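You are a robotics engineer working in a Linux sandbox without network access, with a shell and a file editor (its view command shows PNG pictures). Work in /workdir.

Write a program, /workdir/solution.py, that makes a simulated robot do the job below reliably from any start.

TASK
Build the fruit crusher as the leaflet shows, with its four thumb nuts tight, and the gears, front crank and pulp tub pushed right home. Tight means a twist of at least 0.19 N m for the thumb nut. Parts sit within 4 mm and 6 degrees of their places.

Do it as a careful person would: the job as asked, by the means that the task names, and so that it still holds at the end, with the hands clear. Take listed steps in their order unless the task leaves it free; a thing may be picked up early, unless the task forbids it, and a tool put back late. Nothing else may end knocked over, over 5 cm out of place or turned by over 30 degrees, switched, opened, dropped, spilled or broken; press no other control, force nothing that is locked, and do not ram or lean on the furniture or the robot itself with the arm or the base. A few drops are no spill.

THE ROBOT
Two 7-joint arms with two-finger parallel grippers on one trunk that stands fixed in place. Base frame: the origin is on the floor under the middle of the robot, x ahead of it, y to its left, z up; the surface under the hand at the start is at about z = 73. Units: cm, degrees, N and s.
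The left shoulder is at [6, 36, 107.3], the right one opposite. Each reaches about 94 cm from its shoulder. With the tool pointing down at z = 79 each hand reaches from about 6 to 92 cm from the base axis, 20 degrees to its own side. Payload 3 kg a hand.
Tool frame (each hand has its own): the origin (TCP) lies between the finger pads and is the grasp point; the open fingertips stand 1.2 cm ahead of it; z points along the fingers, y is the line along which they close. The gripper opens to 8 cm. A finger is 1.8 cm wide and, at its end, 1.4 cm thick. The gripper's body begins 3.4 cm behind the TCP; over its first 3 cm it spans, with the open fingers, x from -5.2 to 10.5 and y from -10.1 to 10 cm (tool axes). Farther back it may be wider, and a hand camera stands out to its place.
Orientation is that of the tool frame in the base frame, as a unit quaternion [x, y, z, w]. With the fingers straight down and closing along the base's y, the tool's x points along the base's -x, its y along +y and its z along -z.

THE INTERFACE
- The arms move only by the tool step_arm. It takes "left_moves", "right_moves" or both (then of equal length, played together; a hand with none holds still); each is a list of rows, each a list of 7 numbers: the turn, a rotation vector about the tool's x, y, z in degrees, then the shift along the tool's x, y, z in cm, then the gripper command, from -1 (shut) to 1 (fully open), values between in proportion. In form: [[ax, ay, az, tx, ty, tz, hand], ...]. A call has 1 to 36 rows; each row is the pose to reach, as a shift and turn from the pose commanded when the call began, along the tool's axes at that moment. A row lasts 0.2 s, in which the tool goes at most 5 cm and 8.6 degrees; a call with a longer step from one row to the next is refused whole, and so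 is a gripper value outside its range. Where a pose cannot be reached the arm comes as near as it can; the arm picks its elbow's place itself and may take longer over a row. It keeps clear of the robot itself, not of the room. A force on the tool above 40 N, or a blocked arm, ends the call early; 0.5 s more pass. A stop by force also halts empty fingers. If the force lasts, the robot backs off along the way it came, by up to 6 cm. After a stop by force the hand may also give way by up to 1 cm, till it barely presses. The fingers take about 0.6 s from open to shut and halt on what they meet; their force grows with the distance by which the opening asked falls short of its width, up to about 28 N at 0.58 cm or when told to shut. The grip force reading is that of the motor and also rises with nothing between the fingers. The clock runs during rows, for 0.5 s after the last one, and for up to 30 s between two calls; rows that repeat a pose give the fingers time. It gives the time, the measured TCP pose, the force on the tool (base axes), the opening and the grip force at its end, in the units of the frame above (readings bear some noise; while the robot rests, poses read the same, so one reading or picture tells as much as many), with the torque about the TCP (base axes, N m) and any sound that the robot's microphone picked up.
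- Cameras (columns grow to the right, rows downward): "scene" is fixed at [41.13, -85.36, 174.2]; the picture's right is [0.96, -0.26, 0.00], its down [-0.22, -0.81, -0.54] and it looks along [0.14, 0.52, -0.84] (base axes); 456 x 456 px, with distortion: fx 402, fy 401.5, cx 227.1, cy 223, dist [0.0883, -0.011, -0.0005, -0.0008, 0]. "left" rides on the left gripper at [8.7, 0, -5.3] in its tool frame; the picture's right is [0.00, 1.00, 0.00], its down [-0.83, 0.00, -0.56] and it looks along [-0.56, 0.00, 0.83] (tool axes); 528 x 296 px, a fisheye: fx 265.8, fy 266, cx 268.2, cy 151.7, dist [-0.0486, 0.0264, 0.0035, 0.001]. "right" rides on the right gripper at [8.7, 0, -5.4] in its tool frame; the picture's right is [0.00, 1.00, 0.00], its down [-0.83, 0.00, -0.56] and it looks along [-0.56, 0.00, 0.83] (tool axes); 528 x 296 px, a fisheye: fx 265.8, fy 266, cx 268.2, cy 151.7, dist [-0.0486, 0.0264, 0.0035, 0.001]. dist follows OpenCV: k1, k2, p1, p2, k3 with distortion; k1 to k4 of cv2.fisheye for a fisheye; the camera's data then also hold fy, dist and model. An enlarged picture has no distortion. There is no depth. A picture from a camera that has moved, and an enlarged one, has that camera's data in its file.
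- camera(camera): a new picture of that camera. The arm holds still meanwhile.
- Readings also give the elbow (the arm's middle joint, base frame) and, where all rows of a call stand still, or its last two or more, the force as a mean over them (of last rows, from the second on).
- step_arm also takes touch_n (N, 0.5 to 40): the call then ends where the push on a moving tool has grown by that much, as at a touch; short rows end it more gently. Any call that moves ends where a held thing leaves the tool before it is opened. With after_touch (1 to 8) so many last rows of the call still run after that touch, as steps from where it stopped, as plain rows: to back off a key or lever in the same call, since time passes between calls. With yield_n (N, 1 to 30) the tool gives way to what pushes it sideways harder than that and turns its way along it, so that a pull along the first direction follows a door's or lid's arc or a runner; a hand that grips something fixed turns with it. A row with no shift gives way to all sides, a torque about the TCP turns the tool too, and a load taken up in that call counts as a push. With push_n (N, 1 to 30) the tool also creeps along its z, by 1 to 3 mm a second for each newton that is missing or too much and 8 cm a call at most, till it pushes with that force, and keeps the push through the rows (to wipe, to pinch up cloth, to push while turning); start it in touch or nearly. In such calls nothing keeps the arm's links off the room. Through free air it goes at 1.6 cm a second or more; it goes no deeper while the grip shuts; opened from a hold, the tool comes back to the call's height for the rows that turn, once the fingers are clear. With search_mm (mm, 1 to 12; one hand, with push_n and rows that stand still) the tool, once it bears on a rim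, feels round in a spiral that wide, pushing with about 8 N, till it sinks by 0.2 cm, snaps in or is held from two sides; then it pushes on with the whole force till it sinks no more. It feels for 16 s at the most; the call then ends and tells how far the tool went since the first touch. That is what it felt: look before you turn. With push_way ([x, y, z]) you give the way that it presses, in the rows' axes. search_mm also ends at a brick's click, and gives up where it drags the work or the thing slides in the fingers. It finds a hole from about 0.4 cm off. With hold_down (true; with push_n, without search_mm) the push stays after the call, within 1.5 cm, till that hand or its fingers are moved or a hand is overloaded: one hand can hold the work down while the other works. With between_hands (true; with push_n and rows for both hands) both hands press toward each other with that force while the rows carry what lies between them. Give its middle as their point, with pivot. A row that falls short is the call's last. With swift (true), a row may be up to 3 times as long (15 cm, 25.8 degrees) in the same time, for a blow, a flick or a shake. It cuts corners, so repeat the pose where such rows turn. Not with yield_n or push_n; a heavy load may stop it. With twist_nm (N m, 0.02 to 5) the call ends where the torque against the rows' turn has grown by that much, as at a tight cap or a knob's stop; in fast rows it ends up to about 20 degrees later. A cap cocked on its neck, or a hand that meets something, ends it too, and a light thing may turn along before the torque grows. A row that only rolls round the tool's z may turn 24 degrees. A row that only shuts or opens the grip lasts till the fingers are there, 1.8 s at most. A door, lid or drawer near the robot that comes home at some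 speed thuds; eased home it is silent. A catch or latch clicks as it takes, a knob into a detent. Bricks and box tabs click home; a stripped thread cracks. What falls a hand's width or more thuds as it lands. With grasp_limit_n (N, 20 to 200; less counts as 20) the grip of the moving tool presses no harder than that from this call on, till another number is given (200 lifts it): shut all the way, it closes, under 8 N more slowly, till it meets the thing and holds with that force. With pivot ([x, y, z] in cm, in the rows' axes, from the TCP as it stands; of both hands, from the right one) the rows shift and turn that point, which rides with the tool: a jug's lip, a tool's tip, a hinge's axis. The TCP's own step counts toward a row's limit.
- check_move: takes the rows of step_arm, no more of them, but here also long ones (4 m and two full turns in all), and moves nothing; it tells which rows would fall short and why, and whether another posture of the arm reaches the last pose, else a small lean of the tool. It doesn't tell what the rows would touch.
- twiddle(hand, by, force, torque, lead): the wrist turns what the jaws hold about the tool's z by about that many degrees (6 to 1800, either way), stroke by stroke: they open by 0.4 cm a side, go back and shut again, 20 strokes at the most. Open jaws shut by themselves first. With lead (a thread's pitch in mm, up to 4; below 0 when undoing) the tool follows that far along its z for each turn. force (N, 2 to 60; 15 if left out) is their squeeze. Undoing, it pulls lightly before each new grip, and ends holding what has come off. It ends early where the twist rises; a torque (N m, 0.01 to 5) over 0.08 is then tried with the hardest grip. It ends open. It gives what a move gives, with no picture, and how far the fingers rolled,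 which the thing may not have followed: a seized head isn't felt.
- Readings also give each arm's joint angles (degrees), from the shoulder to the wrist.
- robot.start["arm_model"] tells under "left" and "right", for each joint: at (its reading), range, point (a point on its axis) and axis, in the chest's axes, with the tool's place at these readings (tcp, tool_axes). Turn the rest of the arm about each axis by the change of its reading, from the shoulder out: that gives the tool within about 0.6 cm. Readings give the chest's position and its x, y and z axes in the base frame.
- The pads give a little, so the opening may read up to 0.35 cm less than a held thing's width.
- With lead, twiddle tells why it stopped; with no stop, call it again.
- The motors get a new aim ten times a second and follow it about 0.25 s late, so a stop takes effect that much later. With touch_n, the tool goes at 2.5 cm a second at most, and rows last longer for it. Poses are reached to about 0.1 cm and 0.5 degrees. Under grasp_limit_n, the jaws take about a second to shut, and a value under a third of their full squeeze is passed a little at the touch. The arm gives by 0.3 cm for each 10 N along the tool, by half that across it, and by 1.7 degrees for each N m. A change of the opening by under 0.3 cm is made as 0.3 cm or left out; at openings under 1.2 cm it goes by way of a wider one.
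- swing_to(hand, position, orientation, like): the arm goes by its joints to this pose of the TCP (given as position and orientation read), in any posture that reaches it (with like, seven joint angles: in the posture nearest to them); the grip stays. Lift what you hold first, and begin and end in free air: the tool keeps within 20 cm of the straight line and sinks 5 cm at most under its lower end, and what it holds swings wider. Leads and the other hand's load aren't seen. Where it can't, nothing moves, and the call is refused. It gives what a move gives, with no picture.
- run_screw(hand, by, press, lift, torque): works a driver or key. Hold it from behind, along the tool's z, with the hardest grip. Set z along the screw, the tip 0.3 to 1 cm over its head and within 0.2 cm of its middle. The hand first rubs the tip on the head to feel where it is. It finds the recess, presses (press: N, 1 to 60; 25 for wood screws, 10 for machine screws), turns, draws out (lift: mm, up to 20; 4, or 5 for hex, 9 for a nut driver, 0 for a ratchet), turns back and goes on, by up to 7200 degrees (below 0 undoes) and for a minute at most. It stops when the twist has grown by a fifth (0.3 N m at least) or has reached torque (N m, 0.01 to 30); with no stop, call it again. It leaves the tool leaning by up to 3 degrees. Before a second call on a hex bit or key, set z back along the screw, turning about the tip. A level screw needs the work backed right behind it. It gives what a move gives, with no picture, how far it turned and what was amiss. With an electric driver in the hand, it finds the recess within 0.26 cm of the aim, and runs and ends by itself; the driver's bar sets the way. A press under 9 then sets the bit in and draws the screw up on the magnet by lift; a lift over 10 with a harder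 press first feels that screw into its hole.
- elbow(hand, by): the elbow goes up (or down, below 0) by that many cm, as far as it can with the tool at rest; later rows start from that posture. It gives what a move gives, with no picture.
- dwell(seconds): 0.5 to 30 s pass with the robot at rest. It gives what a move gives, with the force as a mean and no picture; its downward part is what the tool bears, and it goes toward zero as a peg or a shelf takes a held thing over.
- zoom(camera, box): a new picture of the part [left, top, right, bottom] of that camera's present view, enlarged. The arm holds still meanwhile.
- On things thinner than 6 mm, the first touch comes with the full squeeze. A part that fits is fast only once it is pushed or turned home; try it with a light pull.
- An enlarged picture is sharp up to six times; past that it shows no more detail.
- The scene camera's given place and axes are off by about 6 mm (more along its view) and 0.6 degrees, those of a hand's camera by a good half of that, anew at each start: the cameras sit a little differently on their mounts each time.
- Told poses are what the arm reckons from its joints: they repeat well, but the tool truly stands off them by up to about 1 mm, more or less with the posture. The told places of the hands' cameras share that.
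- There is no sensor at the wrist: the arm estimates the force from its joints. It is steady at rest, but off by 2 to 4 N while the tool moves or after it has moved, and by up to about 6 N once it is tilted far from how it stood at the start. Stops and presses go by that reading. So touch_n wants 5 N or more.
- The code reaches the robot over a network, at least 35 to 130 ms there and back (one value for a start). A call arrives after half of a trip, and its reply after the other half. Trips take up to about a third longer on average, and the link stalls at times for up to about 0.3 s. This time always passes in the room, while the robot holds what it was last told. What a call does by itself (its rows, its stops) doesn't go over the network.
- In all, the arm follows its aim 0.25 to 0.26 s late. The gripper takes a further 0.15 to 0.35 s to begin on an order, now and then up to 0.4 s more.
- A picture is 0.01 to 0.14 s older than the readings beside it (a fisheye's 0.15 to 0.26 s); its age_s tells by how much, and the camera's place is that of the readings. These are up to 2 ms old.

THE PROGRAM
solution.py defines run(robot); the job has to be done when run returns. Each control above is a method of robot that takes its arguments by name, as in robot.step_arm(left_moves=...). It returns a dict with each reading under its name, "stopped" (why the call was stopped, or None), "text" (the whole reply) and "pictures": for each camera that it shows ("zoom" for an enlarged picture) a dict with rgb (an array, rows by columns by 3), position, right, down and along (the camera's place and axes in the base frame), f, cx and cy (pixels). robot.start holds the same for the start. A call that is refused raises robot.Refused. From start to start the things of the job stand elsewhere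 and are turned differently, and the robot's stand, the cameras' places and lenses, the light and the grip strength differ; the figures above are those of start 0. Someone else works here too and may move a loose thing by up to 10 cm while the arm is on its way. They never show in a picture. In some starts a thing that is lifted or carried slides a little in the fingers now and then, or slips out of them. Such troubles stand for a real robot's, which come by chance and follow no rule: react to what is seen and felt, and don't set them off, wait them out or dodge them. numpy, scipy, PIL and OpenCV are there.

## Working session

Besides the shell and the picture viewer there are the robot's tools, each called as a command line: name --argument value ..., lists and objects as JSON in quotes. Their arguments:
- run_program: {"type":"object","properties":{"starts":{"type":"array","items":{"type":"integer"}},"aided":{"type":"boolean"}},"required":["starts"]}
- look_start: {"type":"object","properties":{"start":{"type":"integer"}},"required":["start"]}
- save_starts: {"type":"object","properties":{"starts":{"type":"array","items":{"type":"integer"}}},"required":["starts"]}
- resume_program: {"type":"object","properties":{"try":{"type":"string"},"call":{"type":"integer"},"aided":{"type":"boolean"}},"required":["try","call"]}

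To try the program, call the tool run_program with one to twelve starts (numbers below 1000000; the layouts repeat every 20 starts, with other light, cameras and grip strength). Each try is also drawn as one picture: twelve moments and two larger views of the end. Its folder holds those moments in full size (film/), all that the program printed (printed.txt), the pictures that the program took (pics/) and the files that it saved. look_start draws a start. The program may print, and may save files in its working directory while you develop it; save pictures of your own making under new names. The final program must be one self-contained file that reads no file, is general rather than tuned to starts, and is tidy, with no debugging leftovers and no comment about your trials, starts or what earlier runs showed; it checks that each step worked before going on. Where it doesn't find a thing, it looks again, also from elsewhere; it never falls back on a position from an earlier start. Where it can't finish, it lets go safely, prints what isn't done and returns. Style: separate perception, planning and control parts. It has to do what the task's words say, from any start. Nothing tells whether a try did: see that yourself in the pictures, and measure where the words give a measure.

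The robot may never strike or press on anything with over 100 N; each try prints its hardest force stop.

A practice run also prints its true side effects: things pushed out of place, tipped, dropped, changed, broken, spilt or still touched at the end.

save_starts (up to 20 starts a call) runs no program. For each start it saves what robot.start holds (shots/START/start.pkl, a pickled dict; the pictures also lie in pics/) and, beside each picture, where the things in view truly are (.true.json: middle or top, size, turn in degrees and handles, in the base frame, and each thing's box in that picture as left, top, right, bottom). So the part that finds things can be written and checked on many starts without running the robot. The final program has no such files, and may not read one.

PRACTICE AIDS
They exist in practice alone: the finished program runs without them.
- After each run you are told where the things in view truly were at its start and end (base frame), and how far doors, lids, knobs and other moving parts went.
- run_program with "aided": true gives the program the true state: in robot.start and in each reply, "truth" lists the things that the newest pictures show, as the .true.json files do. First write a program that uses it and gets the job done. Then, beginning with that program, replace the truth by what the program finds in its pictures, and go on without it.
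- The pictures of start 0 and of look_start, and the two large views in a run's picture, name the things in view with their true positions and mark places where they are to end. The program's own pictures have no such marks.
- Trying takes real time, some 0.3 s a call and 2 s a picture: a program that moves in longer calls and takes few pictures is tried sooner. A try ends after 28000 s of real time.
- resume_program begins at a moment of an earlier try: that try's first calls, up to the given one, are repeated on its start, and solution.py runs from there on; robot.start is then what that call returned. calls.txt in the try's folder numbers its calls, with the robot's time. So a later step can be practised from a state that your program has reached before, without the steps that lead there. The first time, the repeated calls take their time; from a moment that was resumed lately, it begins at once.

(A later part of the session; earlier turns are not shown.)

```bash
cd /workdir && cat dev/env.py dev/fake.py dev/t_fallen.py dev/hooks.py dev/x_run.py
```

```text
import os
os.environ['OMP_NUM_THREADS']=os.environ['OPENBLAS_NUM_THREADS']='1'
import json,sys,glob,time,pickle
for _f in sorted(glob.glob('/workdir/src/*.py')): exec(compile(open(_f).read(),_f,'exec'))
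np.set_printoptions(suppress=True,linewidth=160)
def load(f):
    c=json.load(open(f[:-4]+'.json'));c['rgb']=cv2.imread(f)[:,:,::-1].copy();v=View(c,np.eye(4),8);v.name=f;return v
def draw(v,items,sc=1.0,txt=None):
    im=cv2.resize(v.rgb[:,:,::-1],None,fx=sc,fy=sc,interpolation=cv2.INTER_CUBIC if sc>1 else cv2.INTER_AREA)
    for k,(sh,T) in enumerate(items):
        _,px,_,_=v.edges_of(sh,T,[o for j,o in enumerate(items) if j!=k])
        for p in px: cv2.circle(im,tuple(np.round(((p+.5)*sc-.5)*16).astype(int)),8,(255,0,255),-1,cv2.LINE_AA,4)
    if txt: cv2.putText(im,txt,(3,14),0,0.45,(0,0,255),1)
    return im
def tile(ims,cols,out):
    ims=list(ims)
    while len(ims)%cols: ims.append(np.zeros_like(ims[0]))
    cv2.imwrite(out,np.vstack([np.hstack(ims[i:i+cols]) for i in range(0,len(ims),cols)]))
def loadrun(run):
    run=run if '/' in run else glob.glob(f'/workdir/runs/{run}*')[0]
    recs=[]
    with open(run+'/views.pkl','rb') as f:
        while True:
            try: recs.append(pickle.load(f))
            except EOFError: break
    files=sorted(glob.glob(run+'/pics/*_zoom.png'),key=lambda f:int(f.split('/')[-1].split('_')[0]))[-len(recs):]
    out=[]
    for f,r in zip(files,recs):
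        v=load(f); v.__dict__.update(r); v.screens=hand_bodies(v.tool,v.opening)[:3]; v.pose=v.corrected(r['correction'] if r['correction'].shape==(6,) else np.zeros(6)); out.append(v)
    return out
def note(*a): pass
NAMES={'bearing block':'block','fluted roller':'roller','gear':'gear','keeper bar':'bar','crank':'crank','hopper':'hopper','pulp tub':'tub','thumb nut':'nut'}
def truth(start):
    seen={}
    for f in glob.glob(f'/workdir/shots/{start%20}/pics/*.true.json'):
        for t in json.load(open(f))['things']: seen[(t['name'],tuple(t['centre']))]=(NAMES[t['name']],np.array(t['centre']),t['yaw'])
    return list(seen.values())
FRAMES=[(60,-20),(60,-15),(45,-10),(60,-10),(60,-15),(55,-15),(65,-15),(50,-10),(55,-5),(55,-5),(55,-5),(60,-5),(45,-5),(60,-25),(55,-10),(60,-20),(60,-5),(75,-15),(45,-25),(65,-25)]
def survey_views(run):
    V=loadrun(run); fr=np.load(os.path.dirname(V[0].name)+'/../frame.npy'); fr=shift(*fr[:3,3])@turn(Z,heading(fr[:3,0])); out=[]
    for side in ('left','right'):
        W=[v for v in V if v.side==side]; pads=[v for v in W if v.opening<7]; k=W.index(pads[-1]); fv=[v for v in W[k+1:k+5] if v.focal>505]
        c,f=calibrate(fv,pads,fr)
        for v in W:
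            if v not in pads: v.pose=v.corrected(c); out.append(v)
    return out,f
def show(*a): pass
def keep_view(*a): pass
class FakeRobot: pass
def restore(run, step):
    d=pickle.load(open(sorted(glob.glob(f'/workdir/runs/{run}*/state_{step:02d}_*.pkl'))[-1],'rb'))
    r=FakeRobot(); r.start=dict(d['start'],pictures=d['pics']); b=Builder(r)
    for a in (b.left,b.right): a.__dict__.update(d['arms'][a.side]); b.frames[a]=d['frames'][a.side]
    b.arm,b.scene.level,b.headroom=getattr(b,d['arm']),d['level'],d['headroom']
    for t in d['things']: b.scene.things.append(Thing(t['kind'],t['pose'])); b.scene.things[-1].__dict__.update(t)
    b.headroom=b.headroom or 6.5
    b.scene.footprints = d.get('footprints', np.vstack([apply(t.pose, t.shape.corners)[:, :2] for t in b.scene.things]))
    return b
def shown(run):
    run=glob.glob(f'/workdir/runs/{run}*')[0]; out={}
    with open(run+'/shown.pkl','rb') as f:
        while True:
            try: d=pickle.load(f); out[d['call']]=d
            except EOFError: break
    return out
def srun(k): return f'{24+k//10:03d}_start{100+k}'
def topmap(b, extra=(), txt='', sc=3.6):
    im=np.full((int(90*sc),int(130*sc),3),255,np.uint8)
    P=lambda p:np.round(np.c_[(58-p[:,1])*sc,(102-p[:,0])*sc]).astype(np.int32)
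    col={'block':(0,120,255),'nut':(0,0,0),'gear':(0,200,230),'frame':(0,130,0),'crank':(0,130,0)}
    for a in (b.left,b.right):
        for r in (27,80): cv2.circle(im,tuple(P(a.kinematics.shoulder[None])[0].tolist()),int(r*sc),(255,200,200) if a is b.left else (200,200,255),1,cv2.LINE_AA)
    for t in b.scene.things:
        for s in t.shape.solids: cv2.polylines(im,[cv2.convexHull(P(apply(t.pose,s)))],True,col.get(t.kind,(110,110,110)),1,cv2.LINE_AA)
    for sh,T,c in extra:
        for s in sh.solids: cv2.polylines(im,[cv2.convexHull(P(apply(T,s)))],True,c,1,cv2.LINE_AA)
    cv2.putText(im,txt,(3,16),0,0.55,(0,0,255),1); cv2.rectangle(im,(0,0),im.shape[1::-1],(0,0,0))
    return im
def why(b,thing,tools,opening):
    out=[]
    for a in (b.left,b.right):
        J,r=a.kinematics.solve(tools); out.append(f'{a.side[0]}{r.round().astype(int)}')
    worst={}
    for tool in tools:
        for nm,body in zip(('fin','fin','palm','wrist'),hand_bodies(tool,opening)):
            h=bounds(*body)[0][2]-b.scene.level
            if h<(0 if nm=='fin' else .5): worst[nm,'table']=h
            for t in b.scene.things:
                if t is not thing:
                    c=Obstacles(0,[(t.shape,t.pose)]).clearance([body],.2,False)
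                    if c<.2: worst[nm,t.kind]=min(c,worst.get((nm,t.kind),9))
    return ' '.join(out)+' '+' '.join(f'{a}-{k}:{c:.1f}' for (a,k),c in worst.items())
# offline kinematic dry run: fake.py K... (layouts)
exec(open('/workdir/dev/env.py').read())
OUT=[]
def note(*a):
    if a[0]=='detour': OUT.append(f'[det {a[1]} {a[2]:.0f}]')
    if a[0]=='action': OUT.append(f"{a[2][0].upper()}{a[5]:.1f}"+('' if a[6]=='direct' else '~' if a[1]=='Move' else '>'))
B=[None]
def play(arm,poses,**o):
    b=B[0]; J,room=arm.kinematics.solve(poses)
    if room.min()<0: OUT.append(f'[unreach {int((room<0).sum())}/{len(poses)}{"END" if room[-1]<0 else ""}]')
    sr=arm.kinematics.shoulder_room(J).min()
    if sr<-0.5: OUT.append(f'[shoulder {sr:.1f}]')
    jump=np.abs(np.diff(np.vstack([arm.joints,J])[np.r_[True,room>0]],axis=0))
    if len(jump) and jump.max()>60: OUT.append(f'[jump j{jump.max(0).argmax()+1} {jump.max():.0f}]')
    if 'touch_n' not in o and len(poses)>2:
        ob=Obstacles(b.scene.level,b.scene.bodies(b.load))
        c=[ob.clearance(hand_bodies(p,max(arm.jaws,arm.opening)),1) for p in poses]
        if min(c[1:])<0: OUT.append(f'[hit {min(c):.1f}@{int(np.argmin(c))}/{len(c)}]')
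    arm.tool,arm.joints,arm.stopped=poses[-1],J[-1],''
    arm.opening=max(arm.jaws,b.grip.width if b.load else getattr(b,'_w',0))
Arm.play=play
Arm.picture=lambda *a:1
Arm.raise_elbow=lambda a:None
Arm.unwind=lambda a:None
def screw(a,*x): a.jaws=a.opening=3.85; return True
Arm.screw=screw
class Dry(Builder):
    def locate(s,*a): return True
    def lose(s,*a): pass
    def measure_load(s,*a): pass
    def measure_frame(s,*a): pass
    def inspect(s,t,*a): return True
    def pick(s,m):
        s.use(m.arm); s._w=m.grip.width; Builder.pick(s,m); s._w=0
    def set_down(s,goal):
        s.extra.append((s.load.shape,goal[-1],(255,0,255))); t=s.load; Builder.set_down(s,goal)
        if t.kind in ('block','nut'):
            sl=slant(t.kind,t.pose); want=0 if sl<45 else 180 if sl>135 else 90 if t.kind=='block' else 76
            if abs(sl-want)>2:
                m=t.middle; p=turn(unit(np.cross(Z,t.pose[:3,2])),want-sl)@t.pose; p[:3,3]=m; t.pose=shift(z=s.scene.level-bounds(t.shape,p)[0][2])@p; OUT.append(f'({sl:.0f})')
    def shove(s,st,force=0):
        OUT.append('s'+(f'{st.arm.side[0].upper()}{st.cost:.1f}' if st else '?')); 
        if st: s.scene.things.remove(st.thing)
        try: Builder.shove(s,st,0)
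        finally:
            if st: s.scene.things.append(st.thing)
        return 0,True
    def square_up(s,st):
        t=st.thing; tool=s.scene.frame@st.path[-1]; s.pinch(st)
        ax=[a for a in t.pose[:3,:3].T[::-1] if abs(a[2])<.3][0]
        d=wrap(heading(tool[:3,1])-heading(ax),90); m=t.middle; t.pose=turn(Z,d)@t.pose; t.pose[:3,3]=m
    def shaft_roll(s,end):
        s.use(s.right)
        if not s.look(apply(s.scene.frame,[end*SHAFT_X,-9.5,SHAFT_Z]),19,4,60,-5): OUT.append('[no shaft view]')
        return -7.5
    def read_bore(s,g):
        s.use(s.right); g.bore_known=True
        if abs(g.pose[1,1])>0.3 and g.pose[1,1]<0: g.pose=g.pose@turn(Y,30)
if __name__=='__main__':
  ims=[]
  for k in map(int,sys.argv[1:]):
    b=restore(srun(k),1); b.__class__=Dry; B[0]=b; b.extra=[]; t0=time.time(); line=[]
    for n,(name,f,*a) in list(enumerate(b.steps()))[1:]:
        OUT.clear()
        try: f(*a)
        except Setback as e:
            OUT.append(f'FAIL({e})'); b.load=None
        line.append(name.split()[-1][:3]+':'+','.join(OUT))
    print(k,f'{time.time()-t0:.0f}s',' '.join(line),flush=True)
    cv2.imwrite(f'/tmp/dry_{k:02d}.png',topmap(restore(srun(k),1),b.extra,str(k)))
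def upto(k,n):
    b=restore(srun(k),1); b.__class__=Dry; B[0]=b; b.extra=[]
    for name,f,*a in b.steps()[1:n]:
        try: f(*a)
        except Setback as e: b.load=None
    return b
__name__='x'
exec(open('/workdir/dev/fake.py').read())
rng=np.random.default_rng(int(sys.argv[1]))
for k in rng.choice(20,4,replace=False):
  for n,kind,atts in ((4,'block',RESTS['block'][1:]),(12,'nut',RESTS['nut'][1:]),(14,'gear',RESTS['gear'][:1])):
    b0=upto(k,n); import copy
    for ai,att in enumerate(atts):
        b=b0; B[0]=b
        saved=[(t,t.pose,t.fitted) for t in b.scene.things]; sa=[(a,a.tool,a.joints) for a in (b.left,b.right)]; arm=b.arm
        t=b.scene.loose(kind)[0]
        ob=Obstacles(b.scene.level,b.scene.bodies(t))
        while True:
            p=b.scene.frame@shift(rng.uniform(-20,20),rng.uniform(-30,25))@turn(Z,rng.uniform(0,360))@shift(z=-bounds(t.shape,att)[0][2])@att
            if ob.clearance([(t.shape,p)],1,False)>0.1 and np.abs(apply(inverse(b.scene.frame),p[:3,3])[:2]).max()>11: break
        t.pose=p; OUT.clear(); name,f,*a=b.steps()[n]; t0=time.time()
        try: f(*a)
        except Setback as e: OUT.append(f'FAIL({e})'); b.load=None
        print(k,kind,ai,apply(inverse(b.scene.frame),p[:3,3]).round(0),f'{time.time()-t0:.0f}s',','.join(OUT),flush=True)
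        for t,p,fi in saved: t.pose,t.fitted=p,fi
        for a,tl,j in sa: a.tool,a.joints=tl,j
        b.arm=arm


# ---------------------------------------------------------------- dev hooks
import time as _time, pickle as _pickle, os as _os
np.set_printoptions(suppress=True, linewidth=200, precision=2)
_CALLS = [0]
_T0 = _time.time()
def note(*a):
    with open('log.txt', 'a') as f: print(f'[{_CALLS[0]} {_time.time()-_T0:.0f}s]', *[np.round(x, 3) if isinstance(x, (float, np.floating)) else x for x in a], file=f)
def keep_view(arm, view):
    view.call = _CALLS[0]
    with open('views.pkl', 'ab') as f:
        _pickle.dump(dict(call=_CALLS[0], side=arm.side, tool=arm.tool, opening=arm.opening, correction=arm.correction, told=view.told, truth=_TRUTH[0]), f)
_TRUTH = [None]
class Logged:
    def __init__(s, robot): s._r = robot; s.start = robot.start; s.Refused = robot.Refused
    def __getattr__(s, name):
        if name.startswith('_'): raise AttributeError(name)
        def call(**kw):
            try: r = getattr(s._r, name)(**kw)
            except s.Refused as e:
                note('  REFUSED', name, e); raise
            _CALLS[0] += 1
            if r.get('truth') is not None: _TRUTH[0] = r['truth']
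            h = kw.get('hand') or kw.get('camera') or ('left' if 'left_moves' in kw else 'right')
            o = {k: v for k, v in kw.items() if not k.endswith('_moves') and k not in ('hand', 'box', 'camera')}
            if name == 'zoom' or h + '_position' not in r: note('  .', name, h[0], r['text'][:300] if name == 'check_move' else '')
            else:
                rows = kw.get(h + '_moves', [])
                note('  .', name, h[0], len(rows), np.array(rows[-1]) if rows else '', o or '', 'p', np.array(r[h + '_position']), 'F', np.array(r[h + '_force']).round(1), 'M', np.array(r[h + '_moment']),
                     'w', r[h + '_gripper_width'], 'g', r[h + '_grasp_force'], 'j', np.array(r[h + '_joint angles']).round().astype(int), r['stopped'] or '')
                extra = [l for l in r['text'].split('\n') if l.strip() and not l.startswith(('left_', 'right_', 'chest', 'time', 'truth', 'left joints', 'right joints'))]
                if extra: note('    T', ' | '.join(extra)[:500])
            return r
        return call
def show(view, items, others=(), txt=''):
    im = np.ascontiguousarray(view.rgb[:, :, ::-1])
    for k, (sh, T) in enumerate(items):
        px = view.edges_of(sh, T, [o for j, o in enumerate(items) if j != k] + list(others))[1]
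        for p in px: cv2.circle(im, tuple(np.round(p * 16).astype(int)), 10, (255, 0, 255) if k == 0 else (0, 255, 255), -1, cv2.LINE_AA, 4)
    cv2.putText(im, txt, (3, 520), 0, 0.6, (0, 0, 255), 2)
    cv2.imwrite(f'o{_CALLS[0]:04d}.jpg', im, [cv2.IMWRITE_JPEG_QUALITY, 88])
    names = {id(v): k for k, v in SHAPES.items()}
    with open('shown.pkl', 'ab') as f:
        _pickle.dump(dict(call=view.call, txt=txt, items=[(names.get(id(s)), T) for s, T in items], others=[(names.get(id(s)), T) for s, T in others]), f)

def save_state(b, k):
    d = dict(step=k, calls=_CALLS[0], start={a: v for a, v in b.robot.start.items() if a not in ('pictures', 'truth')},
             pics={s: {a: (v if a != 'rgb' else v[:4, :4]) for a, v in b.robot.start['pictures'][s].items()} for s in ('left', 'right')},
             arms={a.side: {x: v for x, v in a.__dict__.items() if x not in ('robot', 'kinematics')} for a in (b.left, b.right)},
             frames={a.side: f for a, f in b.frames.items()}, arm=b.arm.side, level=b.scene.level, headroom=b.headroom, footprints=b.scene.footprints,
             things=[{x: v for x, v in t.__dict__.items() if x != 'shape'} for t in b.scene.things])
    _pickle.dump(d, open(f'state_{k:02d}_{_CALLS[0]}.pkl', 'wb'))
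def run(robot):
    import base64
    robot = Logged(robot); first = 0
    if RESUME:
        d = _pickle.loads(base64.b64decode(RESUME)); robot.start = dict(d['start'], pictures=d['pics'])
    b = Builder(robot)
    if RESUME:
        first, _CALLS[0] = d['step'], d['calls']
        for a in (b.left, b.right): a.__dict__.update(d['arms'][a.side]); b.frames[a] = d['frames'][a.side]
        b.arm, b.scene.level, b.headroom = getattr(b, d['arm']), d['level'], d['headroom'] or 6.5
        for t in d['things']: b.scene.things.append(Thing(t['kind'], t['pose'])); b.scene.things[-1].__dict__.update(t)
        b.scene.footprints = d.get('footprints', np.vstack([apply(t.pose, t.shape.corners)[:, :2] for t in b.scene.things]))
    for k, step in enumerate(b.steps()):
        if first <= k <= LAST + 1:
            save_state(b, k)
            if k > LAST: break
            note('=====', k, step[0])
            if not b.attempt(*step):
                print('GAVE UP at', k, step[0]); break
    else: print('BUILT')
    b.attempt('clear', b.stand_clear)
```

```bash
cd /workdir && for r in 041_start220 041_start227 037_start186 033_start162; do echo $r; grep -E 'step_arm [lr] 1 .* -1\.? *\]' runs/$r/log.txt | sed -E 's/.* w ([0-9.]+) g ([0-9.]+).*/\1@\2/' | tr '\n' ' '; echo; done; cat dev/sub.py; cat /tmp/x.py 2>/dev/null | head -40
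```

```text
041_start220
2.46@34.2 2.46@33.9 2.48@33.9 3.29@34.4 3.29@33.2 2.46@34.2 0.89@33.4 0.89@34.8 0.89@34.5 1.7@0.1 0.89@34.0 0.89@33.8 0.89@33.7 1.67@33.5 1.67@34.4 1.67@33.6 1.67@34.0 2.59@34.0 2.57@33.8 2.62@33.7 2.62@33.9 2.43@34.1 2.54@33.6 
041_start227
2.48@24.5 2.48@24.7 2.48@24.5 3.29@24.0 3.29@24.0 2.51@23.8 2.51@23.3 2.51@23.7 2.48@23.4 0.89@23.9 0.89@23.9 0.89@23.9 0.89@23.8 0.89@23.8 0.89@24.3 1.67@24.0 1.67@24.3 1.65@23.9 2.59@24.1 2.59@24.2 2.62@24.1 2.59@24.1 1.35@23.8 1.35@24.4 1.35@24.1 2.11@23.9 2.11@24.2 0.3@23.8 2.4@23.7 2.4@24.0 
037_start186
2.46@37.2 2.46@37.0 2.46@37.4 2.46@37.4 3.28@0.2 2.46@36.7 0.88@37.0 0.9@37.0 1.67@36.8 1.67@37.0 1.67@37.8 2.45@37.3 2.58@36.6 2.58@36.9 3.88@0.0 2.56@37.0 2.51@37.3 2.51@37.0 2.46@37.3 2.45@37.4 2.56@36.9 2.55@36.9 2.53@36.8 
033_start162
2.46@36.7 2.46@37.3 2.46@36.7 2.46@37.4 4.13@37.0 2.46@37.2 2.46@36.8 0.9@37.0 0.9@37.1 0.9@37.5 1.68@37.2 1.68@37.3 1.68@36.3 1.68@37.1 1.64@36.5 2.61@36.6 2.46@37.2 2.61@37.3 2.38@37.2 2.57@37.0 2.46@37.4 2.46@37.7 1.33@37.0 1.33@36.8 0.51@37.0 0.51@37.0 2.07@37.2 2.07@37.0 0.0@28.6 0.27@36.7 2.42@37.3 
import glob as _g
def _find(a):
    fs=[f for f in sorted(_g.glob('/workdir/src/*.py')) if a in open(f).read()]
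    assert len(fs)==1 and open(fs[0]).read().count(a)==1,(fs,a); return fs[0]
def sub(a,b):
    f=_find(a); s=open(f).read(); open(f,'w').write(s.replace(a,b))
def between(a,b,new):
    f=_find(a); s=open(f).read(); i=s.index(a); j=s.index(b,i+1) if b else len(s); open(f,'w').write(s[:i]+new+s[j:])

def _attempt(self, name, step, *where):
    if name == 'clear': return True
    try: step(*where)
    except Setback as e:
        print(e); self.robot.dwell(seconds=3)
    return False
Builder.attempt = _attempt
_sj = Arm.set_jaws
def _set(self, opening):
    _sj(self, opening if opening else self.jaws - 1.2 - 0.25)
Arm.set_jaws = _set
```

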